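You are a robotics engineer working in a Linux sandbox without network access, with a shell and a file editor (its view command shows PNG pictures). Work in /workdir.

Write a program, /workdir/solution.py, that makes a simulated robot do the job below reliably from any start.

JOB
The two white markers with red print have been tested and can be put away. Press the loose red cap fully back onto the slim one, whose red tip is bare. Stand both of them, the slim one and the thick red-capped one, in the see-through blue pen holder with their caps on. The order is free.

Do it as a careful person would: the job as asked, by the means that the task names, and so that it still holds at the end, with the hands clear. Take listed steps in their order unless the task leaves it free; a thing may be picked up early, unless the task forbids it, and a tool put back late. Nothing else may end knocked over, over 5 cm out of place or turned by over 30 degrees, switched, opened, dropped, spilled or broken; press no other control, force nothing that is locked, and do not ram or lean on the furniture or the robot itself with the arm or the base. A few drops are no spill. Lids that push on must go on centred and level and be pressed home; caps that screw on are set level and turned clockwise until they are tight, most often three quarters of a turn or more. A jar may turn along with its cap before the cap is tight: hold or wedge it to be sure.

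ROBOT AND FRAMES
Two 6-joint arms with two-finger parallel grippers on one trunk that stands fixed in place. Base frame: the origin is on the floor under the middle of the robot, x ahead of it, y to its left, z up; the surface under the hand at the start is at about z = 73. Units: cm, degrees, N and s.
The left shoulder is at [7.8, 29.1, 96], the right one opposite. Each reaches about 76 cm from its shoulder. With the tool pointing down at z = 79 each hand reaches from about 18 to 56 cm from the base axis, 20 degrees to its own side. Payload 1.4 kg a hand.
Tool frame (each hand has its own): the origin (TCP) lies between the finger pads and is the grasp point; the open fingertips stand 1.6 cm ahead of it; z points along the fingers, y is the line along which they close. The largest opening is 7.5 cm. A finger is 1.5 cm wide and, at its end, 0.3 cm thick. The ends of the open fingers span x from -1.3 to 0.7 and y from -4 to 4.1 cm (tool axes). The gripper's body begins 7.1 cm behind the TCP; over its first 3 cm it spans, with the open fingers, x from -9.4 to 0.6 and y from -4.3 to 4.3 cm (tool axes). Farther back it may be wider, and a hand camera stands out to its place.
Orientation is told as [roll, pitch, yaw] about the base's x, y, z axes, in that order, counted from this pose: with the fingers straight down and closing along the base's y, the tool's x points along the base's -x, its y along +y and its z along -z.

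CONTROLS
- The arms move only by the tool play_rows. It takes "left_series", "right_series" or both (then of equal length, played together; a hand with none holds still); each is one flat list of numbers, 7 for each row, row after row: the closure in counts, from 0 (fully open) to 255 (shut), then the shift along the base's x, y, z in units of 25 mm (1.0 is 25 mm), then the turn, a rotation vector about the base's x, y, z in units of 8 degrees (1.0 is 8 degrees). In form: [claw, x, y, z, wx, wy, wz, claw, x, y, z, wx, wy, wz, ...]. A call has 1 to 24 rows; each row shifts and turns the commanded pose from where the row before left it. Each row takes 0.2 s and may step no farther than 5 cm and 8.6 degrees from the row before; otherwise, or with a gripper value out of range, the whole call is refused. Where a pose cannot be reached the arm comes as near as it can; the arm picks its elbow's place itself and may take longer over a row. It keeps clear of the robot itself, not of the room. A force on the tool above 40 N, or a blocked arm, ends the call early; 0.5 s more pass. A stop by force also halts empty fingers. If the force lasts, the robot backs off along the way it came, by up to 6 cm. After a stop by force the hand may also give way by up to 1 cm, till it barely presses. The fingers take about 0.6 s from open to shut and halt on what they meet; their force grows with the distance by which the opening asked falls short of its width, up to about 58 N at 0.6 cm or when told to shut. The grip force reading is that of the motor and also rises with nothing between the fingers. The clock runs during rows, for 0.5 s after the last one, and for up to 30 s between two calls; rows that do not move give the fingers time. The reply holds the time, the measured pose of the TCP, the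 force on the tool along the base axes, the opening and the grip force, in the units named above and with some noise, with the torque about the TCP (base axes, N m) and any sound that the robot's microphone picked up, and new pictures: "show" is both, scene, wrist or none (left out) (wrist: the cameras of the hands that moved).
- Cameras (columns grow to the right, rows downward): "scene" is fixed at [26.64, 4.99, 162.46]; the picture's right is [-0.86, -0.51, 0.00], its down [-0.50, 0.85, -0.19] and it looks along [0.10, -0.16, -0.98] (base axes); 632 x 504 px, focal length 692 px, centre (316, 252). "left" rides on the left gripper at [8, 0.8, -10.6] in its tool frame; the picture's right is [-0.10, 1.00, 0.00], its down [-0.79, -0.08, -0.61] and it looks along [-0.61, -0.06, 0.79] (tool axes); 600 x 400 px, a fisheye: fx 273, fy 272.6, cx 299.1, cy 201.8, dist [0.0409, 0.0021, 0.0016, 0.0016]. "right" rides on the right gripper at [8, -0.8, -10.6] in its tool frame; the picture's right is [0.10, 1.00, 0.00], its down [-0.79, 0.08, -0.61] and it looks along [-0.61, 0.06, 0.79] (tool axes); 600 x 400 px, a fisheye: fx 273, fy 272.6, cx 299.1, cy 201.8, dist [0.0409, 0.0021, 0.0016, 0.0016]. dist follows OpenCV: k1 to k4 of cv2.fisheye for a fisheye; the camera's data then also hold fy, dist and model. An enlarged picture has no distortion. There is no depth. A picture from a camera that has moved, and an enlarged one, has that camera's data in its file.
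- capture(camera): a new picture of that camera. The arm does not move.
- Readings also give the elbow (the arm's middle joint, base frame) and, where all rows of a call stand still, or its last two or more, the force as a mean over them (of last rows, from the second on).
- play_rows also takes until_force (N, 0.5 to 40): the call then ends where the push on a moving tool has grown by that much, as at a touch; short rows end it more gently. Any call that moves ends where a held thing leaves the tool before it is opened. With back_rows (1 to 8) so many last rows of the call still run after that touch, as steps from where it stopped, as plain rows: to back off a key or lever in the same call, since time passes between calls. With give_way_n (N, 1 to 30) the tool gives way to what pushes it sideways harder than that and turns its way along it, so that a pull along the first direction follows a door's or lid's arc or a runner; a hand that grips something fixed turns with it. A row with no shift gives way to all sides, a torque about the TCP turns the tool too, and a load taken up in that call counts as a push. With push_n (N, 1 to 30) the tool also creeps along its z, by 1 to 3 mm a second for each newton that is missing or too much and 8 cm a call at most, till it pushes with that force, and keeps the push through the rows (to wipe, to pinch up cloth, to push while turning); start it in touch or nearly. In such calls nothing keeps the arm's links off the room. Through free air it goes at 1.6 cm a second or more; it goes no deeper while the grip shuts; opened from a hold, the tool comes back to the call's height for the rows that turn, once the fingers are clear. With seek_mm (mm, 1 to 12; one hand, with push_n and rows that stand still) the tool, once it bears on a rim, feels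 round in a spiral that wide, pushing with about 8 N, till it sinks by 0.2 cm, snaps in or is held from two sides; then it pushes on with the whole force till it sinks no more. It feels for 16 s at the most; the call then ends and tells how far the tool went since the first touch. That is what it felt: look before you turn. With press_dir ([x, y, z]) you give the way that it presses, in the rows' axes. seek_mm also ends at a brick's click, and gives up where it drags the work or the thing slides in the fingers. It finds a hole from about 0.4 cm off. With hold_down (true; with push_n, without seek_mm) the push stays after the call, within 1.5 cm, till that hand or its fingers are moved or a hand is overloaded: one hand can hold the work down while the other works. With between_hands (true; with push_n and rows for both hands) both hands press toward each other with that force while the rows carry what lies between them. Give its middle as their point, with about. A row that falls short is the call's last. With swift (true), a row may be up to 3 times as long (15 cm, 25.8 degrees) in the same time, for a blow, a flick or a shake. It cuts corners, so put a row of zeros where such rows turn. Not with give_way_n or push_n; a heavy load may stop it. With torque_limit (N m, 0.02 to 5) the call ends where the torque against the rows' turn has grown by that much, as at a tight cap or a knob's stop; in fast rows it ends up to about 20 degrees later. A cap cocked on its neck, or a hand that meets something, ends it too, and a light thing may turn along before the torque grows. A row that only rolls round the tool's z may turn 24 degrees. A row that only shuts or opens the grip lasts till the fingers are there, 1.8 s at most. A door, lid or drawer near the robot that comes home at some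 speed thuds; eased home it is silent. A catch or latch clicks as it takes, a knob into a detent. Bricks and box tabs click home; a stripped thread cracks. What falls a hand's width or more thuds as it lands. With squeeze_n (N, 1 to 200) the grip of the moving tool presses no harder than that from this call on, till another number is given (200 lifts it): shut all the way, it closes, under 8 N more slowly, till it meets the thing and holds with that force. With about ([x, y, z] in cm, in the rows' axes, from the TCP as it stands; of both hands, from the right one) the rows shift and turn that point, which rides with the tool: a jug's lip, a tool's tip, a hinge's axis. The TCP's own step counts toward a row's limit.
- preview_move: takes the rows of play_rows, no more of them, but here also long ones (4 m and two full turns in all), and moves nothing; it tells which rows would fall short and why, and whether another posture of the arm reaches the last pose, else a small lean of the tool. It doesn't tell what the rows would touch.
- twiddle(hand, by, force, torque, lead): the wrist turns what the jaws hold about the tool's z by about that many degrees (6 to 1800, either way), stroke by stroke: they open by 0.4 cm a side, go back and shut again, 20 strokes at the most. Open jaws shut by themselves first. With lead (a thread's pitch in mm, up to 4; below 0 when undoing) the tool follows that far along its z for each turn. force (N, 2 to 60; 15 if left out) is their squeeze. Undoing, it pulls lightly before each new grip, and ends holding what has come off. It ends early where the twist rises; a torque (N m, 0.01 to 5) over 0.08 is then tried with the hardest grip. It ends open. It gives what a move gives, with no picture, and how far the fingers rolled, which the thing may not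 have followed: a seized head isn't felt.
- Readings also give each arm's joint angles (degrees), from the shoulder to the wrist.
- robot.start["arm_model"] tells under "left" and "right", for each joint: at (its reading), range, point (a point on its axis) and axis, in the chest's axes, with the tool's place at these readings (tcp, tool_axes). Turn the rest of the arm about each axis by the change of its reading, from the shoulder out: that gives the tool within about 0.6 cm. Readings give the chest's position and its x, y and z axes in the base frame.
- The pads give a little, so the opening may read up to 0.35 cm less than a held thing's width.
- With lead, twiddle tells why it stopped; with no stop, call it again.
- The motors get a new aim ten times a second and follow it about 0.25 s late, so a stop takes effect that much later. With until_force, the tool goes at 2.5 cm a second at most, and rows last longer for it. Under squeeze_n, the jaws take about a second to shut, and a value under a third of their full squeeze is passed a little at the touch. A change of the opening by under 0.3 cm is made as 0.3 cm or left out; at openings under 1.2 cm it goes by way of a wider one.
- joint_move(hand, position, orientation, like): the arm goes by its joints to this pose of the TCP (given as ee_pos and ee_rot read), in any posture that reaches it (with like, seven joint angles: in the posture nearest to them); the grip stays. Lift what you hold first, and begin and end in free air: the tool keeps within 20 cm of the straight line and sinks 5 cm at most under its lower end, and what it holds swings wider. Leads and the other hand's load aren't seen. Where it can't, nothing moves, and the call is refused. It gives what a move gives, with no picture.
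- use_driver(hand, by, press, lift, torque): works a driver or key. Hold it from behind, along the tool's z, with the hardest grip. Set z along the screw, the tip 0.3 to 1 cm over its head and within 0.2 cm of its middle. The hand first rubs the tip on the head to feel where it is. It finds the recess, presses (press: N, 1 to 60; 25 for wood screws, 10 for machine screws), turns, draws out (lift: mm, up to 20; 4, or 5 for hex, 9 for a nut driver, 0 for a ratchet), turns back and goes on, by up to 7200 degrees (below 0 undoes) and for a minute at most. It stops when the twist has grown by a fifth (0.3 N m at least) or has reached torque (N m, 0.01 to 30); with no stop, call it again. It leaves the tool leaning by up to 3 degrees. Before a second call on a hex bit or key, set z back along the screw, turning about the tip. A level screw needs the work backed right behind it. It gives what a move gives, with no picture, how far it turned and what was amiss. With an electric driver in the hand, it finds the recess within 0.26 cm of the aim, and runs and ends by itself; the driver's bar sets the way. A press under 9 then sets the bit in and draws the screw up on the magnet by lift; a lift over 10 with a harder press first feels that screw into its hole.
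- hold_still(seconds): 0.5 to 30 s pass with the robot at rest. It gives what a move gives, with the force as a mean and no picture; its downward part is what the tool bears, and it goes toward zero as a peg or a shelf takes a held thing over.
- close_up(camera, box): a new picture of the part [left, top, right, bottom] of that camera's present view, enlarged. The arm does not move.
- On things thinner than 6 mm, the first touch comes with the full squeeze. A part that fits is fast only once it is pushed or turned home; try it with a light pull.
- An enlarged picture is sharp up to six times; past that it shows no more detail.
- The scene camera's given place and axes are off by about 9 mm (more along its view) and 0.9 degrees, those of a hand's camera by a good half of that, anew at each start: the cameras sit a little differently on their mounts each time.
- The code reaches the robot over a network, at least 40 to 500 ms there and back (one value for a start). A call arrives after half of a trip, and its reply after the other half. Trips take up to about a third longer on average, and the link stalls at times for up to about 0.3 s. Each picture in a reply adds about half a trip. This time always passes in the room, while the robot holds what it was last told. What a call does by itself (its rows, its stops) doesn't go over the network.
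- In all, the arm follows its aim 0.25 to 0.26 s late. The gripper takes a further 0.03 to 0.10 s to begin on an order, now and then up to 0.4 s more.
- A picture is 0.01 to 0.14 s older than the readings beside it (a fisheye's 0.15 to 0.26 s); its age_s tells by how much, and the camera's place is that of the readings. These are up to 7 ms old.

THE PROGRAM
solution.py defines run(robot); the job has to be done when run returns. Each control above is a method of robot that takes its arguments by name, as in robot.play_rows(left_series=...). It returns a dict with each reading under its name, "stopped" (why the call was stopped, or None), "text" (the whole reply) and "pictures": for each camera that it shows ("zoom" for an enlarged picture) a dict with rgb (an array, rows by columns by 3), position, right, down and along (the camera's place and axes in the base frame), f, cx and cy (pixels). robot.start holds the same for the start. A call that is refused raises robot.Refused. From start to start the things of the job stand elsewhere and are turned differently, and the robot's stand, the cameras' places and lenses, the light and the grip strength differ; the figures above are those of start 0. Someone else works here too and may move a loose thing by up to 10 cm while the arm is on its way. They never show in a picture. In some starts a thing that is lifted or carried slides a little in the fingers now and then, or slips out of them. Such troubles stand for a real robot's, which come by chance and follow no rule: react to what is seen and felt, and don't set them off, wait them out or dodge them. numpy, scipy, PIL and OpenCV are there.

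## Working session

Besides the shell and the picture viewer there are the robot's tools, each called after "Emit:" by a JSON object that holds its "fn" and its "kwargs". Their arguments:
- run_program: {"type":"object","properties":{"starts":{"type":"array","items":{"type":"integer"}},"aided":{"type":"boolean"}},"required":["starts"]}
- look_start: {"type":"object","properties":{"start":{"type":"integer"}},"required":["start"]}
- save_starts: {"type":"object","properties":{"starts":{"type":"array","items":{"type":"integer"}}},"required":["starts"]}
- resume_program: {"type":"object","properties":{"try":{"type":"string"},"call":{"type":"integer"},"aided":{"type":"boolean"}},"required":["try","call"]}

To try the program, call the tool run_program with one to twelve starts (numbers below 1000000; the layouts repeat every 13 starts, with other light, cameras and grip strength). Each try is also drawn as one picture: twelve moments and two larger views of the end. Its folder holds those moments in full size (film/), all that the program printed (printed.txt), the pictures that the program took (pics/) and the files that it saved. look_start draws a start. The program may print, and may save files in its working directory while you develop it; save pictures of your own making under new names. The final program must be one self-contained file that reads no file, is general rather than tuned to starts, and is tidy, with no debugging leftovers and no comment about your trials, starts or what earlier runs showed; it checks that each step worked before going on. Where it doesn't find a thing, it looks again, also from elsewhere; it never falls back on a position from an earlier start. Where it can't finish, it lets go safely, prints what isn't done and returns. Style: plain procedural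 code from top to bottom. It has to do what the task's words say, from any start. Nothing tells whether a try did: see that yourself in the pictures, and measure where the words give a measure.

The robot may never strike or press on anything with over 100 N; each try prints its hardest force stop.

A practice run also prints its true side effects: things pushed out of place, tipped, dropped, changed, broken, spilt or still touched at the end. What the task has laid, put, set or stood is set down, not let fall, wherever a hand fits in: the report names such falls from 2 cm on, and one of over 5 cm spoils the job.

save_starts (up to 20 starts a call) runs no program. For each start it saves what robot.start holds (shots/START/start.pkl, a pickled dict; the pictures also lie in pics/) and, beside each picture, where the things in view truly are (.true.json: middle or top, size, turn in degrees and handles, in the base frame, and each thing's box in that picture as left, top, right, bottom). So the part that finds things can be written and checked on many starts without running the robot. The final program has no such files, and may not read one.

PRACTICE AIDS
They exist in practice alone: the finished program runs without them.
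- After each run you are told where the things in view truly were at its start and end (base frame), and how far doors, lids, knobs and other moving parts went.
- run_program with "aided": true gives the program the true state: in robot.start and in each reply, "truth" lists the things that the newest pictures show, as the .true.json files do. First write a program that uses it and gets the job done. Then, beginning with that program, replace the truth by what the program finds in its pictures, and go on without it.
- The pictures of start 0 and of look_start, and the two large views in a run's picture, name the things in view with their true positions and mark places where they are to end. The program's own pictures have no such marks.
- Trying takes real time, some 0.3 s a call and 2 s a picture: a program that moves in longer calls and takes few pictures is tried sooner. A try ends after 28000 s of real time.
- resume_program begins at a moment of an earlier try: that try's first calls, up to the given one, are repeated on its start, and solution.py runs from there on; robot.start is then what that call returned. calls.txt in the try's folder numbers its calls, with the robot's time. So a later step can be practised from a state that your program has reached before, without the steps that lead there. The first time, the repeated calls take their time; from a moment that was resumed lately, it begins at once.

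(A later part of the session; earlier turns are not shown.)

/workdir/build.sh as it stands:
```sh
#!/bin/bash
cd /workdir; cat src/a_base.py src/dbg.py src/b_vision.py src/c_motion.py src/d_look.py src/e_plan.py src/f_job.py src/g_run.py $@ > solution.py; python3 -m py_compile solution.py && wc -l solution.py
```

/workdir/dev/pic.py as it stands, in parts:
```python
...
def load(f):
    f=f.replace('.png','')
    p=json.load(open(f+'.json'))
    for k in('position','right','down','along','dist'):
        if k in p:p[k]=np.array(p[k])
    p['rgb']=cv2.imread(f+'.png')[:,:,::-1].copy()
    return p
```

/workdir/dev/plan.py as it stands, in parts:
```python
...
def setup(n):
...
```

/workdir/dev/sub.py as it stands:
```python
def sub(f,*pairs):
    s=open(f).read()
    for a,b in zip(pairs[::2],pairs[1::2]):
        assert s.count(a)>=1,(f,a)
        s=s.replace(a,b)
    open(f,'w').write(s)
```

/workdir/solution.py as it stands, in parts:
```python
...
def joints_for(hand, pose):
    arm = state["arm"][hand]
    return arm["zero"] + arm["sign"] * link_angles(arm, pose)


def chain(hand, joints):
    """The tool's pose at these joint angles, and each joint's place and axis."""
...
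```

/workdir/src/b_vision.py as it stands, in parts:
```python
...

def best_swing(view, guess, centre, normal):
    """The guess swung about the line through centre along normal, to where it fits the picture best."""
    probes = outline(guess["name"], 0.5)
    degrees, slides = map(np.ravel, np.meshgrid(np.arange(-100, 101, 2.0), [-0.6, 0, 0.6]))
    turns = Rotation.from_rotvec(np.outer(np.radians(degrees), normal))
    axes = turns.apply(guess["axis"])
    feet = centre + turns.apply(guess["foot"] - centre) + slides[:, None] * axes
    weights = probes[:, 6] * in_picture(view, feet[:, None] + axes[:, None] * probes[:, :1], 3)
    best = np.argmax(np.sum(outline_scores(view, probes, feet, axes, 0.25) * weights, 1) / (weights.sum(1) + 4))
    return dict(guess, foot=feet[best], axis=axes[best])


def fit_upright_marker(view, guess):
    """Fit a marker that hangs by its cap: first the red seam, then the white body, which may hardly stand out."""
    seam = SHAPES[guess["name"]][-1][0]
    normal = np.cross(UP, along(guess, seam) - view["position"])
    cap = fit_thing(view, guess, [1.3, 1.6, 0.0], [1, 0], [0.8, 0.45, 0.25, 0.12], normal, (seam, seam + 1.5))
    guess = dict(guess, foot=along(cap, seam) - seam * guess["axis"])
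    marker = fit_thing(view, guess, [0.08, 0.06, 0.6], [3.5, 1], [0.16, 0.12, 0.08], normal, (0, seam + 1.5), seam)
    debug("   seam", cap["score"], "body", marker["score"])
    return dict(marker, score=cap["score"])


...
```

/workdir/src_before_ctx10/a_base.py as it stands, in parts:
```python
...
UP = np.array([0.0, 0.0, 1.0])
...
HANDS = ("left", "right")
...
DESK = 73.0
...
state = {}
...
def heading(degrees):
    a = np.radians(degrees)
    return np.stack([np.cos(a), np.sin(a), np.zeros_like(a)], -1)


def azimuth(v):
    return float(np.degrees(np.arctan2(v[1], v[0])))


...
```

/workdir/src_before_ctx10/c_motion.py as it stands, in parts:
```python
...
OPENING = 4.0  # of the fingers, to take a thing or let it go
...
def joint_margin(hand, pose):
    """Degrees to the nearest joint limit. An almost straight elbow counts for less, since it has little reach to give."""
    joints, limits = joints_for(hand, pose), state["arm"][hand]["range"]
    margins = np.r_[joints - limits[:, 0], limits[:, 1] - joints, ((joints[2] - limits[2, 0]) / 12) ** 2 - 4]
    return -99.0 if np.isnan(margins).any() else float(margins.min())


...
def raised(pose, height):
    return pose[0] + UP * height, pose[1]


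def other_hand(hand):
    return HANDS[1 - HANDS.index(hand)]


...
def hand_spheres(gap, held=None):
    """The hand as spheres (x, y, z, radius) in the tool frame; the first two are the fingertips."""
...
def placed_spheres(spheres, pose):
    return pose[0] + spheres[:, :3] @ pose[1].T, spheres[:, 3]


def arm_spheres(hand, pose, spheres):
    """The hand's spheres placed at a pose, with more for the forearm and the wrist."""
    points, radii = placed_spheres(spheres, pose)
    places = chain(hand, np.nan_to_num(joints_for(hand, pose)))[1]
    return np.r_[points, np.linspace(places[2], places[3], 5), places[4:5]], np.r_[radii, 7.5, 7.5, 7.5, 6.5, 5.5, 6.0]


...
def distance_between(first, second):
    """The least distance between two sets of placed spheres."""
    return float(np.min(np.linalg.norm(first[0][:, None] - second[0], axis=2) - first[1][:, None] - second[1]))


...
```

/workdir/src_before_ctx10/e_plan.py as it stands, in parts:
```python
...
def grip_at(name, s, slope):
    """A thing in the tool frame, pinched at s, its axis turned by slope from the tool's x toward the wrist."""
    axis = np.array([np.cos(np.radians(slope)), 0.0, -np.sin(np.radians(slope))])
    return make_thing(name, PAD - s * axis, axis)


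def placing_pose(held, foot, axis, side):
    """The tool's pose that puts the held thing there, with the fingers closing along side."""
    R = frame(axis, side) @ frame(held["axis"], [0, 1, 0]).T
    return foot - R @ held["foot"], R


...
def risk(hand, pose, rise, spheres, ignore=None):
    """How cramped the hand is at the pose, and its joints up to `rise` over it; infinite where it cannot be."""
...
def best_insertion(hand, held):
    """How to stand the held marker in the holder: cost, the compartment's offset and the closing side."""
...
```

```bash
cd /workdir && cat dev/plan.py dev/plan2.py dev/sub.py dev/sum.sh dev/log.sh; cat dev/faults.py | head -80
```

```text
import sys,pickle,json,time
exec(open('solution.py').read())
class Rb: pass
def setup(n):
    rb=Rb(); rb.start=pickle.load(open(f'shots/{n}/start.pkl','rb')); begin(rb)
    T={}
    for c in ('scene','left','right'):
        for t in json.load(open(f'shots/{n}/pics/000_{c}.true.json'))['things']:
            if 'centre' in t and t['centre'][0]<61 and (t['name']=='pen holder' or t['centre'][0]<52): T[t['name']]=t
    sx,sy,_=T['red ink slim permanent marker']['centre']
    ax=np.array([0,-1.,0])
    state['things']={'bare':make_thing('bare',np.array([sx,sy,73.65])-ax*6.35,ax),'thick':make_thing('thick',np.array([sx,sy+17,73.85])-ax*6.9,ax),'cap':make_thing('cap',[sx-10.1,sy+8.6,73],UP)}
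    state['holder']={'top':np.array(T['pen holder']['centre'])+[0,0,5.5],'spin':T['pen holder']['yaw']+40.}
    state['free']=np.full((160,200),6.0); state['free'][:int(2*(sx-27))]=0
    return sx,sy
if __name__=='__main__':
  for n in [0,1,2,3,4,5,7,8,9,10,11,12]:
    sx,sy=setup(n); t0=time.time()
    print('==',n,sx,sy,state['holder']['top'])
    for name in ('thick','slim'):
        G=storing_grips(name)
        if name=='thick':
            g=best_grasp(state['things'][name],G)
            if not g: print('  NO GRASP',[(round(x[0],2),x[1]) for x in G]); g=(0,)+min(G,key=lambda x:x[0])[1:]+(np.zeros(3),)
        else:
            state['held']['right']=grip_at('slim',7.5,20); pl=best_place('right',G); th=to_base(state['held']['right'],pl[1]); state['held']['right']=None
            g=best_grasp(th,G); print('  place',round(pl[0],2),show(th))
        c,hand,held,side=g
        ins=best_insertion(hand,held); state['held'][hand]=held
        over=placing_pose(held,state['holder']['top']+ins[1]+(6 if state['stored'] else 4)*UP,UP,ins[2])
        lo=best_lookouts(other_hand(hand),over)
        ds=lo and [state['holder']['top']-camera_view(other_hand(hand),p)['position'] for p in lo[1:]]
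        print('  ',name,hand,'cost %.2f'%c,held['axis'],side,'ins %.2f'%ins[0],ins[1],'head %.0f'%azimuth(over[1][:,2]),'margin %.0f'%joint_margin(hand,over),'look',lo and ['%.2f az %.0f el %.0f d %.0f'%(lo[0],azimuth(d),angle(d,-UP)*-1+90,np.linalg.norm(d)) for d in ds],'%.1fs'%(time.time()-t0))
        state['held'][hand]=None; state['things'].pop(name,None); state['stored'][name]=ins[1]
        if name=='thick':
            a=best_grasp(state['things']['cap'],[(0,'left',grip_at('cap',2.6,112)),(.3,'left',grip_at('cap',2.6,118))]); del state['things']['cap']
            b=best_grasp(state['things']['bare'],[(0,'right',grip_at('bare',7.5,20))]); del state['things']['bare']
            state['held']={'left':a[2],'right':grip_at('bare',7.5,20)}
            p=best_capping(); state['held']=dict.fromkeys(HANDS)
            print('   cap %.2f %.0f'%(a[0],azimuth(a[3])),'bare',b and round(b[0],2),'capping %.2f'%p[0],p[1],round(azimuth(p[2])),round(azimuth(p[3])),'%.1fs'%(time.time()-t0))
  print([round(joint_margin(h,p)) for h,p in lookouts()],[round(joint_margin(h,parking_pose(h))) for h in HANDS])
exec(open('dev/plan.py').read().split("if __name__")[0])
def info(hand,held,thing,side):
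    pose=placing_pose(held,thing['foot'],thing['axis'],side)
    return '%s ax %s side %s margin %.0f clear %.1f'%(hand,held['axis'],side,min(joint_margin(hand,pose),joint_margin(hand,raised(pose,7))),clearance(*placed_spheres(hand_spheres(OPENING),pose),thing['name']))
def plan_take(name,G):
    th=state['things'][name]
    g=best_grasp(th,G); h=best_grasp(th,moving_grips(th)); later=min(x[0] for x in G)
    print('  ',name,'direct',g and '%.2f %s'%(g[0]-later,info(g[1],g[2],th,g[3])))
    print('        move  ',h and '%.2f %s'%(h[0],info(h[1],h[2],th,h[3])))
    if h and (not g or g[0]>h[0]+later+1):
        del state['things'][name]; state['held'][h[1]]=h[2]; state['reply']=dict(state['reply']); 
        pl=best_place(h[1],G); th=state['things'][name]=to_base(h[2],pl[1]); state['held'][h[1]]=None
        g=best_grasp(th,G); print('        STAGE place %.2f'%(pl[0]-later),show(th),g and '%.2f %s'%(g[0]-later,info(g[1],g[2],th,g[3])))
    del state['things'][name]
    return g
for n in [int(a) for a in sys.argv[1:]] or [0,1,2,3,4,5,7,8,9,10,11,12]:
    sx,sy=setup(n); t0=time.time(); state['things']['cap']['clip']=np.array([-1.,0,0])
    print('==',n,sx,sy,state['holder']['top'])
    for name in ('thick','slim'):
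        G=storing_grips(name)
        if name=='thick':
            g=plan_take(name,G)
        else:
            state['held']['right']=grip_at('slim',7.5,20); pl=best_place('right',G); th=to_base(state['held']['right'],pl[1]); state['held']['right']=None
            g=best_grasp(th,G); print('   slim place %.2f'%(pl[0]-min(x[0] for x in G)),show(th),info(g[1],g[2],th,g[3]))
        c,hand,held,side=g
        ins=best_insertion(hand,held); state['held'][hand]=held
        over=placing_pose(held,state['holder']['top']+ins[1]+(7.5 if state['stored'] else 5)*UP,UP,ins[2])
        lo=best_lookouts(other_hand(hand),over)
        print('        ins %.2f'%ins[0],ins[1],'head %.0f'%azimuth(over[1][:,2]),'margin %.0f %.0f'%(joint_margin(hand,over),joint_margin(hand,raised(over,-16))),'look %.2f'%lo[0],'%.1fs'%(time.time()-t0))
        state['held'][hand]=None; state['stored'][name]=ins[1]
        if name=='thick':
            a=plan_take('cap',capping_grips()); state['held']['left']=a[2]
            b=plan_take('bare',standing_grips())
            state['held']={'left':a[2],'right':grip_at('bare',7.5,20)}
            p=best_capping(); sp=hand_spheres(1.2)
            below=placing_pose(state['held']['right'],p[1],UP,p[2]); above=placing_pose(a[2],p[1]+SHOULDER*UP,UP,p[3])
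            print('   capping %.2f'%p[0],p[1],round(azimuth(p[2])),round(azimuth(p[3])),'margins %.0f %.0f'%(joint_margin('right',below),min(joint_margin('left',above),joint_margin('left',raised(above,8)))),'arms %.1f'%distance_between(arm_spheres("right", below, sp[:0]), arm_spheres("left", above, sp[:0])),'hands %.1f'%distance_between(placed_spheres(sp, below), placed_spheres(sp, above)))
            state['held']=dict.fromkeys(HANDS)
print([round(joint_margin(h,p)) for h,p in lookouts()],[round(joint_margin(h,parking_pose(h))) for h in HANDS])
def sub(f,*pairs):
    s=open(f).read()
    for a,b in zip(pairs[::2],pairs[1::2]):
        assert s.count(a)>=1,(f,a)
        s=s.replace(a,b)
    open(f,'w').write(s)
#!/bin/bash
for d in runs/$1_start*; do [ -f $d/log.txt ] || continue
echo "== $d: $(grep -c ' stage ' $d/log.txt) staged; max travel lag $(grep 'travel lag' $d/log.txt | awk '{print $NF}' | sort -n | tail -1); touch $(grep '   touch' $d/log.txt | awk '{print $NF}' | tr '\n' ' '); gaps $(grep '\]    gap' $d/log.txt | awk '{print $NF}' | tr '\n' ' '); off $(grep '\]    off ' $d/log.txt | awk '{print $NF}' | tr '\n' ' '); sights $(grep -c '\] thread' $d/log.txt); part $(grep '   part' $d/log.txt | awk '{print $NF}' | tr '\n' ' '); seat $(grep '   seat' $d/log.txt | awk '{print $(NF-1),$NF}' | tr '\n' ' ')"
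grep "FAILED\|STOP\|DROPPED\|BLOCKED\|FAULT\|TEXT" $d/log.txt | grep -v "FAILED look_for_strays\|snap" | cut -c1-${2:-170}; cat $d/printed.txt 2>/dev/null | head -5; done
#!/bin/bash
f=$(ls runs/$1/log.txt runs/$1/*/log.txt runs/$1/printed.txt 2>/dev/null | head -1)
grep -v "steer\|KEYS\|stops so far: ., the hardest at .. N.$\|find scene\|   holder {\| seam \| watch \|travel" $f | sed 's/name: //g; s/, score: 1.0//g; s/axis: //g; s/foot: //g; s/[()]//g; s/  */ /g' | cut -c1-${2:-200}


# ---- practice only: let go of things on purpose to exercise the recovery paths
FAULT = {"list": None}
def _fault(kind):
    if kind in FAULT["list"]:
        FAULT["list"].remove(kind); debug("FAULT", kind); return True
def _let_slip(hand):
    state["robot"].play_rows(**{hand + "_series": [255 * (1 - 2.6 / 7.5), 0, 0, 0, 0, 0, 0] * 3}); debug_count()
    state["robot"].play_rows(**{hand + "_series": [255, 0, 0, 0, 0, 0, 0] * 3}); debug_count()
    play(hand, [], 1)
_rise = rise
def rise(hand, height, step=1.5):
    ok = _rise(hand, height, step)
    held = state["held"][hand]
    if held and height == 4.5 and _fault(held["name"] + "_lift"):
        if held["name"] == "cap":
            p, R = hand_pose(hand); a = np.random.default_rng(FAULT["seed"]).uniform(0, 360)
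            steer(hand, (p - 1.5 * UP, turn(heading(a), 24) @ R))
        _let_slip(hand)
    return ok
_check_grip = check_grip
def check_grip(hand, sideways=0.07):
    held = state["held"][hand]
    if held and sideways == 0.07 and _fault(held["name"] + "_over"):
        _let_slip(hand)
    return _check_grip(hand, sideways)
_stand_in_holder = stand_in_holder
def stand_in_holder(hand, bottom):
    if _fault(state["held"][hand]["name"] + "_inside"):
        _let_slip(hand)
    return _stand_in_holder(hand, bottom)
_press_cap = press_cap
def press_cap(way):
    if _fault("cap_threaded"):
        _let_slip("left")
    return _press_cap(way) if state["held"]["left"] else None
_run = run
def run(robot):
    key = int(abs(robot.start["pictures"]["scene"]["position"][0]) * 1000) % 1000
    FAULT["seed"] = key
    FAULT["list"] = list(PLANS[key % len(PLANS)])
    state["reply"] = robot.start
    debug("FAULTS", FAULT["list"])
    _run(robot)
```

```bash
cd /workdir && python3 - <<'E'
exec(open('dev/sub.py').read())
s=open('src/b_vision.py').read()
a=s.index('def best_swing'); b=s.index('def fit_upright_marker')
open('src/b_vision.py','w').write(s[:a]+s[b:])
E
./build.sh; cp -r src src_before_ctx11; cat > /tmp/ins.py <<'E'
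exec(open('dev/plan.py').read().split("if __name__")[0])
for n in [0,1,2,3,4,5,7,8,9,10,11,12]:
    sx,sy=setup(n); t0=time.time()
    print('==',n,sx,sy,state['holder']['top'])
    state['things']={}
    for hand in HANDS:
        for slope in (150,156,164,172,180):
            held=grip_at('slim',12.3,slope); held['foot']=held['foot']-[0,0,0.5]
            state['stored']={}
            ins=best_insertion(hand,held)
            if not ins: print('   ',hand,slope,None); continue
            state['stored']={'thick':ins[1]}
            ins2=best_insertion(hand,held)
            over=placing_pose(held,state['holder']['top']+ins[1]+5*UP,UP,ins[2])
            print('   ',hand,slope,'%.2f'%ins[0],'head %.0f'%azimuth(over[1][:,2]),'margin %.0f %.0f'%(joint_margin(hand,over),joint_margin(hand,raised(over,-15.5))),ins2 and '%.2f'%ins2[0])
E
python3 /tmp/ins.py
```

```text
1717 solution.py
== 0 45.0 -16.6 [55.2 -6.3 83.9]
    left 150 2.12 head -60 margin 29 51 4.29
    left 156 2.01 head -50 margin 30 48 1.90
    left 164 2.05 head -70 margin 43 45 4.84
    left 172 2.32 head -70 margin 42 38 4.59
    left 180 3.01 head -80 margin 29 24 5.01
    right 150 2.03 head 60 margin 40 54 2.02
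    right 156 1.98 head 70 margin 40 41 1.94
    right 164 2.08 head 60 margin 45 45 1.96
    right 172 2.44 head 60 margin 38 32 2.90
    right 180 4.07 head 70 margin 28 20 4.04
== 1 50.0 -6.6 [58.8 -1.6 83.9]
    left 150 2.13 head -50 margin 33 55 5.04
    left 156 2.03 head -60 margin 28 47 2.20
    left 164 2.08 head -60 margin 49 51 None
    left 172 2.39 head -60 margin 50 34 None
    left 180 3.35 head -80 margin 22 22 3.58
    right 150 2.12 head 60 margin 29 51 3.87
    right 156 2.00 head 50 margin 31 50 1.89
    right 164 2.05 head 60 margin 46 46 4.57
    right 172 2.32 head 60 margin 44 34 4.50
    right 180 3.07 head 70 margin 30 21 5.13
== 2 40.0 -6.6 [48.6 -3.  83.9]
    left 150 2.01 head -60 margin 43 64 1.96
    left 156 1.96 head -60 margin 53 59 1.89
    left 164 2.06 head -60 margin 58 36 None
    left 172 2.42 head -80 margin 30 30 None
    left 180 3.79 head -90 margin 17 14 None
    right 150 2.01 head 60 margin 52 58 1.97
    right 156 1.97 head 60 margin 55 55 1.90
    right 164 2.07 head 60 margin 52 41 1.94
    right 172 2.45 head 70 margin 35 23 None
    right 180 4.04 head 80 margin 19 12 None
== 3 40.0 -11.6 [50.2 -4.5 83.9]
    left 150 2.02 head -60 margin 38 61 1.96
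    left 156 1.97 head -70 margin 42 53 1.89
    left 164 2.06 head -70 margin 45 45 3.36
    left 172 2.36 head -70 margin 42 29 3.61
    left 180 3.35 head -90 margin 17 17 5.61
    right 150 2.02 head 70 margin 46 48 1.97
    right 156 1.97 head 70 margin 44 44 1.90
    right 164 2.08 head 60 margin 45 41 3.31
    right 172 2.48 head 60 margin 42 22 3.55
    right 180 4.04 head 80 margin 19 17 5.04
== 4 50.0 -16.6 [59.8 -9.7 83.9]
    left 150 2.44 head -40 margin 16 37 None
    left 156 2.12 head -50 margin 25 42 7.41
    left 164 2.09 head -50 margin 37 50 None
    left 172 2.36 head -60 margin 42 41 None
    left 180 3.14 head -50 margin 47 23 None
    right 150 2.08 head 40 margin 32 54 1.98
    right 156 1.99 head 50 margin 36 55 1.91
    right 164 2.07 head 60 margin 39 41 1.94
    right 172 2.49 head 40 margin 55 25 4.22
    right 180 3.77 head -20 margin 30 17 5.08
== 5 50.0 -16.6 [60.  -8.1 83.9]
    left 150 2.35 head -40 margin 19 39 None
    left 156 2.11 head -50 margin 27 44 None
    left 164 2.11 head -50 margin 39 52 None
    left 172 2.40 head -60 margin 36 43 3.58
    left 180 3.04 head -80 margin 24 27 4.02
    right 150 2.08 head 50 margin 27 49 2.00
    right 156 2.00 head 50 margin 37 56 1.91
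    right 164 2.08 head 60 margin 41 44 1.96
    right 172 2.40 head 50 margin 48 31 3.63
    right 180 3.74 head -20 margin 30 18 None
== 7 45.0 -6.6 [56.1 -1.5 83.9]
    left 150 2.07 head -50 margin 32 53 2.14
    left 156 1.99 head -60 margin 36 55 1.95
    left 164 2.08 head -70 margin 40 44 1.96
    left 172 2.39 head -70 margin 36 36 3.33
    left 180 3.12 head -80 margin 22 22 3.83
    right 150 2.05 head 50 margin 32 54 1.97
    right 156 1.98 head 60 margin 36 55 1.89
    right 164 2.06 head 60 margin 47 47 3.62
    right 172 2.34 head 70 margin 33 33 3.82
    right 180 3.17 head 80 margin 19 19 4.48
== 8 45.0 -16.6 [ 53.9 -10.3  83.9]
    left 150 2.13 head -50 margin 33 54 4.90
    left 156 2.03 head -60 margin 29 47 2.39
    left 164 2.07 head -60 margin 51 47 None
    left 172 2.39 head -60 margin 59 31 None
    left 180 3.23 head -90 margin 21 21 3.94
    right 150 2.01 head 60 margin 42 50 1.97
    right 156 1.96 head 60 margin 46 46 1.90
    right 164 2.07 head 60 margin 42 42 1.99
    right 172 2.58 head 60 margin 39 30 2.70
    right 180 4.22 head -30 margin 14 13 None
== 9 45.0 -11.6 [56.  -3.9 83.9]
    left 150 2.11 head -50 margin 25 46 2.00
    left 156 2.00 head -60 margin 30 48 1.91
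    left 164 2.06 head -70 margin 41 41 3.46
    left 172 2.34 head -70 margin 39 39 3.54
    left 180 3.00 head -80 margin 25 25 4.10
    right 150 2.04 head 60 margin 33 55 1.98
    right 156 1.98 head 60 margin 42 53 1.91
    right 164 2.07 head 60 margin 44 44 3.34
    right 172 2.38 head 70 margin 29 29 3.53
    right 180 3.35 head 70 margin 28 17 4.21
== 10 49.0 -17.3 [54.2 -9.3 83.9]
    left 150 2.14 head -50 margin 31 53 7.26
    left 156 2.04 head -50 margin 27 44 1.90
    left 164 2.05 head -70 margin 42 48 4.71
    left 172 2.32 head -70 margin 46 38 4.40
    left 180 3.00 head -80 margin 32 25 4.82
    right 150 2.03 head 60 margin 46 51 2.02
    right 156 1.98 head 60 margin 48 48 2.21
    right 164 2.09 head 60 margin 44 44 2.38
    right 172 2.55 head 50 margin 47 23 3.24
    right 180 4.51 head -20 margin 25 13 None
== 11 40.0 -16.6 [ 49.8 -11.6  83.9]
    left 150 2.10 head -50 margin 26 47 1.98
    left 156 1.99 head -60 margin 34 52 1.90
    left 164 2.06 head -70 margin 52 49 3.81
    left 172 2.34 head -80 margin 38 38 3.80
    left 180 3.04 head -90 margin 25 25 None
    right 150 2.02 head 70 margin 41 41 1.99
    right 156 1.98 head 60 margin 46 46 2.14
    right 164 2.08 head 60 margin 42 41 2.38
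    right 172 2.69 head 60 margin 39 21 3.31
    right 180 5.08 head -30 margin 12 10 None
== 12 50.0 -16.6 [ 59.5 -10.8  83.9]
    left 150 2.53 head -40 margin 15 35 None
    left 156 2.14 head -50 margin 23 41 None
    left 164 2.08 head -50 margin 35 49 None
    left 172 2.35 head -60 margin 40 41 None
    left 180 3.05 head -60 margin 48 26 None
    right 150 2.06 head 50 margin 28 50 1.97
    right 156 1.99 head 50 margin 38 55 1.90
    right 164 2.07 head 60 margin 40 40 1.97
    right 172 2.49 head 40 margin 55 23 4.52
    right 180 3.80 head -30 margin 19 19 4.77
```

```bash
cd /workdir && cat > /tmp/ho.py <<'E'
exec(open('dev/plan.py').read().split("if __name__")[0])
def back(pose,d): return pose[0]-d*pose[1][:,2],pose[1]
sx,sy=setup(2); state['things']={}
sp=hand_spheres(OPENING)
for giver in ('right',):
  taker=other_hand(giver)
  low=grip_at('slim',7.5,20); high=grip_at('slim',12.3,156); high['foot']=high['foot']-[0,0,0.4]
  for h in (3,7):
    for x in (30,34,38,42,46):
      for y in (-8,0,8):
        spot=np.array([x,y,DESK+h]); G=[];T=[]
        for a in np.arange(0,360,10.):
            p=placing_pose(low,spot,UP,heading(a)); c=risk(giver,p,0,sp)+risk(giver,back(p,5),0,sp)
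            if c<np.inf: G.append((c,azimuth(p[1][:,2]),p))
            p=placing_pose(high,spot,UP,heading(a)); c=risk(taker,p,0,sp)+risk(taker,back(p,7),0,sp)
            if c<np.inf: T.append((c,azimuth(p[1][:,2]),p))
        opts=[]
        for g in G:
            for t in T:
                hands=distance_between(placed_spheres(sp,g[2]),placed_spheres(sp,t[2]))
                arms=distance_between(arm_spheres(giver,g[2],sp),arm_spheres(taker,t[2],sp[-6:]))
                opts.append((g[0]+t[0]+2*np.exp(-hands)+np.exp((6-arms)/2),g[1],t[1],hands,arms,joint_margin(giver,g[2]),joint_margin(taker,t[2])))
        print(h,x,y,'G',sorted(round(g[1]) for g in G),'T',sorted(round(t[1]) for t in T)[::2],opts and np.round(min(opts),1))
E
python3 /tmp/ho.py
```

```text
3 30 -8 G [110, 120] T [-130, -110, -90, -70] [  1.6 120.  -90.    2.7  11.   23.2  43.1]
3 30 0 G [110, 120, 130] T [-120, -100, -80, -60] [  0.5 110.  -90.    2.8  11.3  17.9  32.6]
3 30 8 G [120] T [-100, -80, -60] [  3.1 120.  -90.    2.7  11.   15.9  27.8]
3 34 -8 G [110] T [-120, -100, -80, -60, -40] [  3.5 110.  -80.    3.   11.7  20.9  45.5]
3 34 0 G [110, 120] T [-110, -90, -70, -50, -30] [  0.9 110.  -80.    3.   11.7  18.   34.5]
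3 34 8 G [] T [-100, -80, -60, -40] []
3 38 -8 G [110] T [-120, -100, -80, -60, -40, -20, 0, 20] [  4.  110.  -70.    3.2  12.1  21.4  49.2]
3 38 0 G [100] T [-110, -90, -70, -50, -30, -10, 10, 30] [  4.3 100.  -80.    3.2  12.1   2.4  42.5]
3 38 8 G [] T [-100, -80, -60, -40, -20, 0, 20] []
3 42 -8 G [] T [-110, -90, -70, -50, -30, -10, 10] []
3 42 0 G [] T [-110, -90, -70, -50, -30, -10, 10, 30] []
3 42 8 G [] T [-100, -80, -60, -40, -20, 0, 20, 40] []
3 46 -8 G [] T [-110, -90, -70, -50, -30, -10, 10] []
3 46 0 G [] T [-100, -80, -60, -40, -20, 0, 20] []
3 46 8 G [] T [-100, -80, -60, -40, -20, 0, 20, 40] []
7 30 -8 G [110, 120] T [-120, -100, -80, -60, -40, -20, 0] [  2.7 120.  -90.    2.7  11.   17.5  46.5]
7 30 0 G [110, 120] T [-120, -100, -80, -60, -40, -20, 0] [  0.5 110.  -90.    2.8  11.3  17.9  36.7]
7 30 8 G [120, 130] T [-100, -80, -60, -40, -20, 0, 20] [  1.7 120.  -80.    2.8  11.3  15.9  25.6]
7 34 -8 G [110] T [-120, -100, -80, -60, -40, -20, 0] [  3.8 110.  -70.    3.2  12.1  20.9  44.9]
7 34 0 G [110, 120] T [-110, -90, -70, -50, -30, -10, 10] [  0.7 110.  -80.    3.   11.7  18.   38.3]
7 34 8 G [] T [-100, -80, -60, -40, -20, 0, 20] []
7 38 -8 G [-40, -30, -20, 110] T [-110, -90, -70, -50, -30, -10, 10] [  4.8 110.  -70.    3.2  12.1  21.   52.3]
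7 38 0 G [-30, -20, 100, 110] T [-110, -90, -70, -50, -30, -10, 10] [  3.3 100.  -80.    3.2  12.1   2.4  42.5]
7 38 8 G [-20] T [-100, -80, -60, -40, -20, 0, 20] [   7.3  -20.  -100.     2.     6.    18.    22.2]
7 42 -8 G [-40, -30] T [-110, -90, -70, -50, -30, -10, 10] [   4.1  -30.  -110.     2.     6.    18.1   24.4]
7 42 0 G [-30, -20] T [-100, -80, -60, -40, -20, 0, 20] [   5.2  -30.  -100.     1.2    4.8   18.1   25. ]
7 42 8 G [-20] T [-100, -80, -60, -40, -20, 0, 20] [   6.   -20.  -100.     2.     6.    18.1   22.1]
7 46 -8 G [-40, -30] T [-100, -80, -60, -40, -20, 0, 20] [   5.7  -30.  -100.     1.2    4.8    5.    28.6]
7 46 0 G [-30] T [-100, -80, -60, -40, -20, 0, 20] [   3.8  -30.  -100.     1.2    4.8   18.1   24.2]
7 46 8 G [-20] T [-90, -70, -50, -30, -10, 10, 30] [  5.  -20.  -90.    1.2   4.8   6.6  24.3]
```

```bash
cd /workdir && grep -h "nib for left" runs/029_*/log.txt runs/028_*/log.txt runs/027_*/log.txt 2>/dev/null | python3 -c "
import sys,re,numpy as np
np.set_printoptions(precision=2,suppress=True)
D=[]
for l in sys.stdin:
    v=[np.array(x.split(),float) for x in re.findall(r'\[([-\d. ]+)\]',l.split(']',1)[1])]
    D.append(np.r_[v[0]-v[2],np.degrees((v[1]-v[3])[:2])])
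D=np.array(D); print(len(D)); print(D.mean(0),D.std(0),np.abs(D).max(0))
"; ls runs/029_start609; grep -n "leant" -B12 -A6 runs/029_start609/log.txt | cut -c1-260 | tail -40
```

```text
23
[-0.6  -1.06 -0.33 -0.87  2.32] [1.18 1.47 0.27 2.12 2.9 ] [ 2.47  3.3   0.74  4.58 10.31]
arg_001.pkl
arg_002.pkl
arg_003.pkl
arg_004.pkl
arg_005.pkl
arg_006.pkl
arg_007.pkl
arg_008.pkl
arg_009.pkl
arg_010.pkl
arg_011.pkl
arg_012.pkl
arg_013.pkl
arg_014.pkl
arg_015.pkl
arg_016.pkl
arg_017.pkl
arg_018.pkl
arg_019.pkl
arg_020.pkl
arg_021.pkl
arg_022.pkl
arg_023.pkl
arg_024.pkl
arg_025.pkl
arg_026.pkl
arg_027.pkl
arg_028.pkl
arg_029.pkl
arg_030.pkl
arg_031.pkl
arg_032.pkl
arg_033.pkl
arg_034.pkl
arg_035.pkl
arg_036.pkl
arg_037.pkl
arg_038.pkl
arg_039.pkl
arg_040.pkl
arg_041.pkl
arg_042.pkl
arg_043.pkl
arg_044.pkl
arg_045.pkl
arg_046.pkl
arg_047.pkl
arg_048.pkl
arg_049.pkl
arg_050.pkl
arg_051.pkl
arg_052.pkl
arg_053.pkl
arg_054.pkl
arg_055.pkl
arg_056.pkl
arg_057.pkl
arg_058.pkl
arg_059.pkl
arg_060.pkl
arg_061.pkl
arg_062.pkl
arg_063.pkl
arg_064.pkl
arg_065.pkl
arg_066.pkl
arg_067.pkl
arg_068.pkl
arg_069.pkl
arg_070.pkl
arg_071.pkl
arg_072.pkl
arg_073.pkl
arg_074.pkl
arg_075.pkl
arg_076.pkl
arg_077.pkl
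arg_078.pkl
arg_079.pkl
arg_080.pkl
arg_081.pkl
arg_082.pkl
arg_083.pkl
arg_084.pkl
arg_085.pkl
arg_086.pkl
arg_087.pkl
arg_088.pkl
arg_089.pkl
arg_090.pkl
arg_091.pkl
arg_092.pkl
arg_093.pkl
arg_094.pkl
arg_095.pkl
arg_096.pkl
arg_097.pkl
arg_098.pkl
arg_099.pkl
arg_100.pkl
arg_101.pkl
arg_102.pkl
arg_103.pkl
arg_104.pkl
arg_105.pkl
arg_106.pkl
arg_107.pkl
arg_108.pkl
arg_109.pkl
arg_110.pkl
arg_111.pkl
arg_112.pkl
arg_113.pkl
arg_114.pkl
arg_115.pkl
arg_116.pkl
arg_117.pkl
arg_118.pkl
arg_119.pkl
arg_120.pkl
arg_121.pkl
arg_122.pkl
arg_123.pkl
arg_124.pkl
arg_125.pkl
arg_126.pkl
arg_127.pkl
arg_128.pkl
arg_129.pkl
arg_130.pkl
arg_131.pkl
arg_132.pkl
arg_133.pkl
arg_134.pkl
arg_135.pkl
arg_136.pkl
arg_137.pkl
arg_138.pkl
arg_139.pkl
calls.txt
film
film.png
fit_001_holder.jpg
fit_002_thick.jpg
fit_003_bare.jpg
fit_004_cap.jpg
fit_005_thick.jpg
fit_006_thick.jpg
fit_007_thick.jpg
fit_008_holder.jpg
fit_009_thick.jpg
fit_010_bare.jpg
fit_011_cap.jpg
fit_012_thick.jpg
fit_013_thick.jpg
fit_014_holder.jpg
fit_015_thick.jpg
fit_016_bare.jpg
fit_017_cap.jpg
fit_018_thick.jpg
fit_019_thick.jpg
fit_020_holder.jpg
fit_021_thick.jpg
fit_022_bare.jpg
fit_023_cap.jpg
fit_024_thick.jpg
fit_025_thick.jpg
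fit_026_holder.jpg
fit_027_thick.jpg
fit_028_bare.jpg
fit_029_cap.jpg
fit_030_thick.jpg
fit_031_thick.jpg
fit_032_holder.jpg
fit_033_thick.jpg
fit_034_bare.jpg
fit_035_cap.jpg
fit_036_thick.jpg
fit_037_thick.jpg
fit_038_holder.jpg
fit_039_thick.jpg
fit_040_bare.jpg
fit_041_cap.jpg
fit_042_thick.jpg
fit_043_thick.jpg
fit_044_holder.jpg
fit_045_thick.jpg
fit_046_bare.jpg
fit_047_cap.jpg
fit_048_cap.jpg
fit_049_cap.jpg
fit_050_cap.jpg
fit_051_cap.jpg
fit_052_bare.jpg
fit_053_bare.jpg
fit_054_bare.jpg
fit_055_holder.jpg
fit_056_thick.jpg
fit_057_bare.jpg
fit_058_bare.jpg
fit_059_bare.jpg
fit_060_bare.jpg
fit_061_bare.jpg
fit_062_cap.jpg
fit_063_bare.jpg
fit_064_bare.jpg
fit_065_cap.jpg
fit_066_bare.jpg
fit_067_cap.jpg
fit_068_bare.jpg
fit_069_cap.jpg
fit_070_bare.jpg
fit_071_cap.jpg
fit_072_bare.jpg
fit_073_cap.jpg
fit_074_bare.jpg
fit_075_cap.jpg
fit_076_bare.jpg
fit_077_cap.jpg
fit_078_bare.jpg
fit_079_cap.jpg
fit_080_cap.jpg
fit_081_bare.jpg
fit_082_cap.jpg
fit_083_cap.jpg
fit_084_bare.jpg
fit_085_cap.jpg
fit_086_cap.jpg
fit_087_bare.jpg
fit_088_cap.jpg
fit_089_cap.jpg
fit_090_bare.jpg
fit_091_cap.jpg
fit_092_cap.jpg
fit_093_holder.jpg
fit_094_thick.jpg
fit_095_slim.jpg
fit_096_slim.jpg
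fit_097_slim.jpg
fit_098_slim.jpg
fit_099_slim.jpg
fit_100_holder.jpg
fit_101_slim.jpg
fit_102_slim.jpg
fit_103_holder.jpg
fit_104_slim.jpg
fit_105_slim.jpg
fit_106_holder.jpg
fit_107_slim.jpg
fit_108_slim.jpg
fit_109_slim.jpg
fit_110_holder.jpg
fit_111_thick.jpg
fit_112_slim.jpg
fit_113_slim.jpg
fit_114_holder.jpg
fit_115_thick.jpg
fit_116_thick.jpg
fit_117_thick.jpg
fit_118_thick.jpg
fit_119_holder.jpg
fit_120_thick.jpg
fit_121_thick.jpg
fit_122_thick.jpg
fit_123_thick.jpg
fit_124_thick.jpg
fit_125_holder.jpg
fit_126_thick.jpg
fit_127_thick.jpg
fit_128_holder.jpg
fit_129_thick.jpg
fit_130_thick.jpg
fit_131_holder.jpg
fit_132_thick.jpg
fit_133_thick.jpg
fit_134_thick.jpg
fit_135_holder.jpg
fit_136_slim.jpg
fit_137_slim.jpg
fit_138_thick.jpg
fit_139_thick.jpg
log.txt
pics
printed.txt
solution.py
state_194_align.pkl
state_280_insert.pkl
state_368_insert.pkl
321-[284|232]    sight left bare mid [29.7   2.77 79.82] axis [ 0.   -0.01  1.  ] score 0.72 cap mid [29.78  2.75 86.8 ] axis [-0.06 -0.09  0.99] score 0.94
322-[284|232]    offset [ 0.   -0.01  0.05] resid [ 0. -0.  0.  0.] tilts [-1.17 -0.3 ] lean [-0.84 -1.34 -0.  ]
323-[284|232] thread halt 2 mouth 10.89 miss [ 0.   -0.01 -0.  ] 0.01 lean 1.58 way [-0.11 -0.04  0.99]
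324:[287|233] TEXT [the right forearm leant on something, up to 6 N]
325-[287|233]       steer l by [ 0.03  0.02 -0.4 ] off [-0.04 -0.09  0.18] 0.2 lag [ 0.02  0.24 -0.43] w [0.3 1.  1.1 0.9 0.3 0.3] Fz 2.3
326:[288|234] TEXT [the right forearm leant on something, up to 6 N]
327-[288|234]       steer l by [ 0.06  0.1  -0.39] off [-0.01  0.05 -0.03] 0.2 lag [ 0.17  0.32 -0.4 ] w [0.3 1.1 0.9 0.8 0.3 0.2] Fz 1.3
328:[289|235] TEXT [the right forearm leant on something, up to 6 N]
329-[289|235]       steer l by [ 0.06 -0.04 -0.34] off [-0.05  0.04  0.09] 0.2 lag [ 0.14  0.24 -0.49] w [0.3 1.4 0.7 0.7 0.3 0. ] Fz 1.2
330-[289|236]    sight right bare mid [31.56  2.28 80.13] axis [-0.03 -0.02  1.  ] score 0.50 cap mid [31.28  2.22 85.96] axis [-0.04 -0.02  1.  ] score 0.50
331-[289|237]    sight left bare mid [29.77  2.71 79.82] axis [ 0.   -0.01  1.  ] score 0.75 cap mid [29.85  2.84 85.86] axis [-0.07 -0.09  0.99] score 0.94
332-[289|237]    offset [-0.06  0.06 -0.07] resid [ 0.01 -0.02  0.01  0.02] tilts [-0.45 -0.08] lean [-0.33 -0.48  0.  ]
333-[289|237] thread halt 3 mouth 9.93 miss [-0.06  0.06 -0.  ] 0.09 lean 0.59 way [-0.12 -0.03  0.99]
334:[291|238] TEXT [the right forearm leant on something, up to 6 N]
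335-[291|238]       steer l by [ 0.05  0.01 -0.4 ] off [ 0.07 -0.   -0.  ] 0.2 lag [ 0.07  0.25 -0.49] w [0.2 1.5 0.6 0.4 0.3 0. ] Fz 1.5
336:[292|239] TEXT [the right forearm leant on something, up to 7 N]
337-[292|239]       steer l by [-0.03  0.01 -0.29] off [ 0.01 -0.05  0.04] 0.1 lag [ 0.    0.25 -0.53] w [0.1 1.3 0.  0.7 0.2 0. ] Fz 1.9
338:[293|240] TEXT [the right forearm leant on something, up to 7 N]
339-[293|240]    press 7 [ 0.2   0.16 -0.72] F [-0.9, -0.7, 5.0] R [31.98  1.32 81.41]
340:[294|241] TEXT [the right forearm leant on something, up to 7 N]
341-[294|241]    press 14 [ 0.33  0.16 -1.27] F [-1.7, -1.2, 13.6] R [32.06  1.3  81.  ]
342:[296|242] TEXT [the right forearm leant on something, up to 6 N, heard: snap]
343-[296|242]    press 21 [ 0.36  0.18 -1.46] F [-4.5, 1.4, 21.8] R [32.08  1.3  80.98]
344:[298|243] TEXT [the right forearm leant on something, up to 7 N]
345:[299|244] TEXT [the right forearm leant on something, up to 6 N]
346:[301|245] TEXT [the right forearm leant on something, up to 6 N]
347-[301|245]       steer l by [0.  0.  5.5] off [-0.24  0.36 -0.31] 0.9 lag [ 0.19 -0.    0.54] w [0.1 1.4 0.6 0.4 0.2 0. ] Fz -2.7
348-[301|245] travel left [25. 30. 95.] rows 16 spare 0.3
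349:[305|246] TEXT [the right forearm leant on something, up to 6 N]
350-[305|246]    travel lag 0.36
351-[305|247]    seat cap mid [31.42  2.27 84.68] axis [-0.04 -0.02  1.  ] score 0.65 9.25
352-[305|247] put down 0.28
353-[305|247] travel right [ 33.78 -11.33  78.61] rows 30 spare 0.3
354:[313|248] TEXT [the right forearm leant on something, up to 6 N]
355-[315|249]    travel lag 0.44
356-[316|250]       steer r by [-0.1  -0.03 -2.62] off [0.09 0.16 0.06] 0.5 lag [-0.22 -0.21 -0.5 ] w [0.  1.2 1.  0.8 0.4 0.1] Fz 3.6
357-[317|251]       steer r by [-0.09 -0.16 -0.4 ] off [-0.03 -0.01  0.01] 0.2 lag [-0.25 -0.11 -0.49] w [0.1 1.3 0.8 0.7 0.5 0.1] Fz 2.5
358-[318|252]       steer r by [ 0.03  0.01 -0.4 ] off [-0.11 -0.   -0.08] 0.3 lag [-0.15 -0.11 -0.41] w [0.2 1.3 0.6 0.5 0.6 0.3] Fz 1.4
359-[319|253]       steer r by [ 0.11  0.   -0.4 ] off [0.21 0.15 0.1 ] 0.6 lag [ 0.01 -0.04 -0.34] w [0.3 1.4 0.5 0.2 0.7 0.2] Fz 0.3
360-[320|254]       steer r by [-0.21 -0.15 -0.4 ] off [-0.1  -0.05  0.  ] 0.2 lag [-0.22 -0.17 -0.48] w [0.3 1.5 0.3 0.1 0.6 0.2] Fz 3.2
```

```bash
cd /workdir && grep -n "leant" runs/029_start609/log.txt | head -3; grep -n "capping\|\] stand" -A8 runs/029_start609/log.txt | cut -c1-200 | head -30; ls runs/029_start609/film; cat > /tmp/fa.py <<'E'
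exec(open('solution.py').read())
import pickle
state.update(pickle.load(open('runs/029_start609/state_194_align.pkl','rb')))
q=joints_for('right',state['aim']['right']); print(q)
pose,pl,ax=chain('right',q); print(pose[0]); print(pl); print(state['holder'], state['things'])
E
python3 /tmp/fa.py; python3 -c "
import json
for t in json.load(open('shots/11/pics/000_scene.true.json'))['things']: print({k:t[k] for k in t if k in('name','centre','top','size','yaw')})"
```

```text
242:[245|192] TEXT [the right forearm leant on something, up to 4 N]
244:[246|193] TEXT [the right forearm leant on something, up to 6 N]
246:[247|194] TEXT [the right forearm leant on something, up to 5 N]
230:[230|181] capping ((2.00), ([31.,  2., 73.]), ([0.93, 0.37, 0.  ]), ([ 0.82, -0.57,  0.  ]))
231-[230|181] travel right [31.3   1.21 85.64] rows 18 spare 0.3
232-[236|182]    travel lag 0.25
233-[236|183]    grip right {name: bare, foot: ([-7.3 ,  0.05,  3.7 ]), axis: ([ 0.93, -0.  , -0.36]), score: 0.71} -> {name: bare, foot: ([-7.37, -0.03,  3.82]), axis: ([ 0.93,  0.  , -0.36]), score:
234-[238|184]       steer r by [-0.09 -0.02 -1.59] off [0.16 0.13 0.19] 0.5 lag [ 0.05  0.08 -0.05] w [0.3 1.1 0.1 1.3 0.4 0. ] Fz 1.5
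235-[239|185]       steer r by [-0.16 -0.13 -0.4 ] off [0.14 0.17 0.19] 0.5 lag [-0.1  -0.11 -0.37] w [0.3 1.  0.8 1.7 0.7 0.2] Fz 4.6
236-[240|186]       steer r by [-0.14 -0.17 -0.4 ] off [0.04 0.02 0.16] 0.4 lag [-0.15 -0.13 -0.53] w [0.3 1.2 0.4 0.9 0.9 0. ] Fz 3.9
237-[241|187]       steer r by [-0.04 -0.02 -0.4 ] off [-0.07 -0.02  0.01] 0.7 lag [ 0.01 -0.07 -0.45] w [0.3 1.2 0.4 0.3 1.  0.2] Fz 1.6
238-[242|188]       steer r by [ 0.07  0.02 -0.4 ] off [-0.    0.02  0.01] 0.3 lag [ 0.05 -0.06 -0.45] w [0.3 1.3 0.2 0.9 0.8 0. ] Fz 2.7
--
248:[247|194] stand 0.89
249-[247|194] travel left [30.93  1.62 93.05] rows 18 spare 0.01
250-[252|195] TEXT [the right forearm leant on something, up to 6 N]
251-[252|195]    travel lag 0.17
252-[252|196]    grip left {name: cap, foot: ([ 0.69, -0.03,  3.46]), axis: ([-0.37,  0.  , -0.93]), score: 0.94} -> {name: cap, foot: ([ 0.67, -0.02,  3.42]), axis: ([-0.37,  0.  , -0.93]), score: 0.
253-[252|197]    nib for left bare mid [29.16  2.99 80.1 ] axis [ 0.   -0.03  1.  ] score 0.95 for right bare mid [31.46  2.21 80.24] axis [-0.02 -0.01  1.  ] score 0.54
254-[255|198] TEXT [the right forearm leant on something, up to 6 N]
255-[255|198]       steer l by [-1.42  1.66 -1.14] off [-0.15  0.16 -0.22] 0.3 lag [0.04 0.06 0.2 ] w [0.3 1.  0.5 0.5 1.  0. ] Fz 0.8
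256-[256|199] TEXT [the right forearm leant on something, up to 6 N]
00_0s.png
01_34s.png
02_61s.png
03_89s.png
04_112s.png
05_146s.png
06_207s.png
07_280s.png
08_368s.png
09_399s.png
10_465s.png
11_508s.png
[ 25.57  51.24 116.65   6.87  21.62 100.56]
[30.45  0.58 80.44]
[[  5.98 -30.01  91.91]
 [  7.78 -29.14  96.  ]
 [ 26.35 -20.27 112.53]
 [ 36.28 -15.52  89.84]
 [ 40.45 -13.53  82.83]
 [ 35.59 -12.22  81.17]]
{'top': array([ 52.17, -12.4 ,  83.9 ]), 'spin': np.float64(48.77976206823348), 'score': 0.9513693618789438, 'axis': array([-0.,  0.,  1.])} {'thick': {'name': 'thick', 'foot': array([31.15, 11.78, 73.85]), 'axis': array([0.55, 0.83, 0.  ]), 'score': 0.9330399990391369}}
{'name': 'red ink permanent marker', 'centre': [39.8, 0.4, 73.8], 'size': [1.7, 1.7, 12.9], 'yaw': 179.0}
{'name': 'pen holder', 'top': [49.8, -11.6, 73.4], 'size': [5.7, 5.7], 'yaw': 9.0}
{'name': 'red ink slim permanent marker', 'centre': [40.0, -16.6, 73.6], 'size': [1.3, 1.3, 12.7], 'yaw': 180.0}
{'name': 'ink pad', 'centre': [45.0, 41.0, 73.8], 'size': [11.0, 14.4, 1.6], 'yaw': 180.0}
{'name': 'rubber stamp', 'centre': [44.0, 27.0, 76.9], 'size': [6.2, 3.2, 7.8], 'yaw': -160.0}
{'name': 'marker refill pot', 'centre': [45.0, 56.0, 76.5], 'size': [5.8, 5.8, 7.0], 'yaw': -120.0}
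{'name': 'slim permanent marker cap', 'centre': [29.9, -8.0, 75.1], 'size': [1.5, 1.3, 4.3], 'yaw': 180.0}
{'name': 'fineliner cap', 'centre': [47.4, -23.4, 73.5], 'size': [1.2, 1.0, 5.0], 'yaw': 12.0}
{'name': 'fineliner', 'centre': [46.3, -18.3, 73.5], 'size': [0.9, 0.9, 13.5], 'yaw': 12.0}
{'name': 'pen holder', 'centre': [49.8, -11.6, 78.4], 'size': [8.9, 8.9, 10.9], 'yaw': 9.0}
{'name': 'permanent marker cap', 'centre': [39.7, -4.7, 73.8], 'size': [1.9, 1.7, 4.4], 'yaw': 179.0}
{'name': 'mesh pen pot', 'centre': [45.5, 69.0, 77.9], 'size': [8.0, 8.0, 9.8], 'yaw': 180.0}
{'name': 'curled top note', 'centre': [58.7, -27.2, 75.9]}
{'name': 'click pen', 'centre': [58.0, -26.2, 74.0], 'size': [1.2, 1.0, 12.8], 'yaw': 104.0}
{'name': 'block of packing slips', 'centre': [59.0, 32.5, 73.5], 'size': [10.5, 7.4, 1.1], 'yaw': -172.0}
{'name': 'sticky note pad', 'centre': [58.2, -25.2, 73.3], 'size': [8.6, 7.2, 0.6], 'yaw': -166.0}
```

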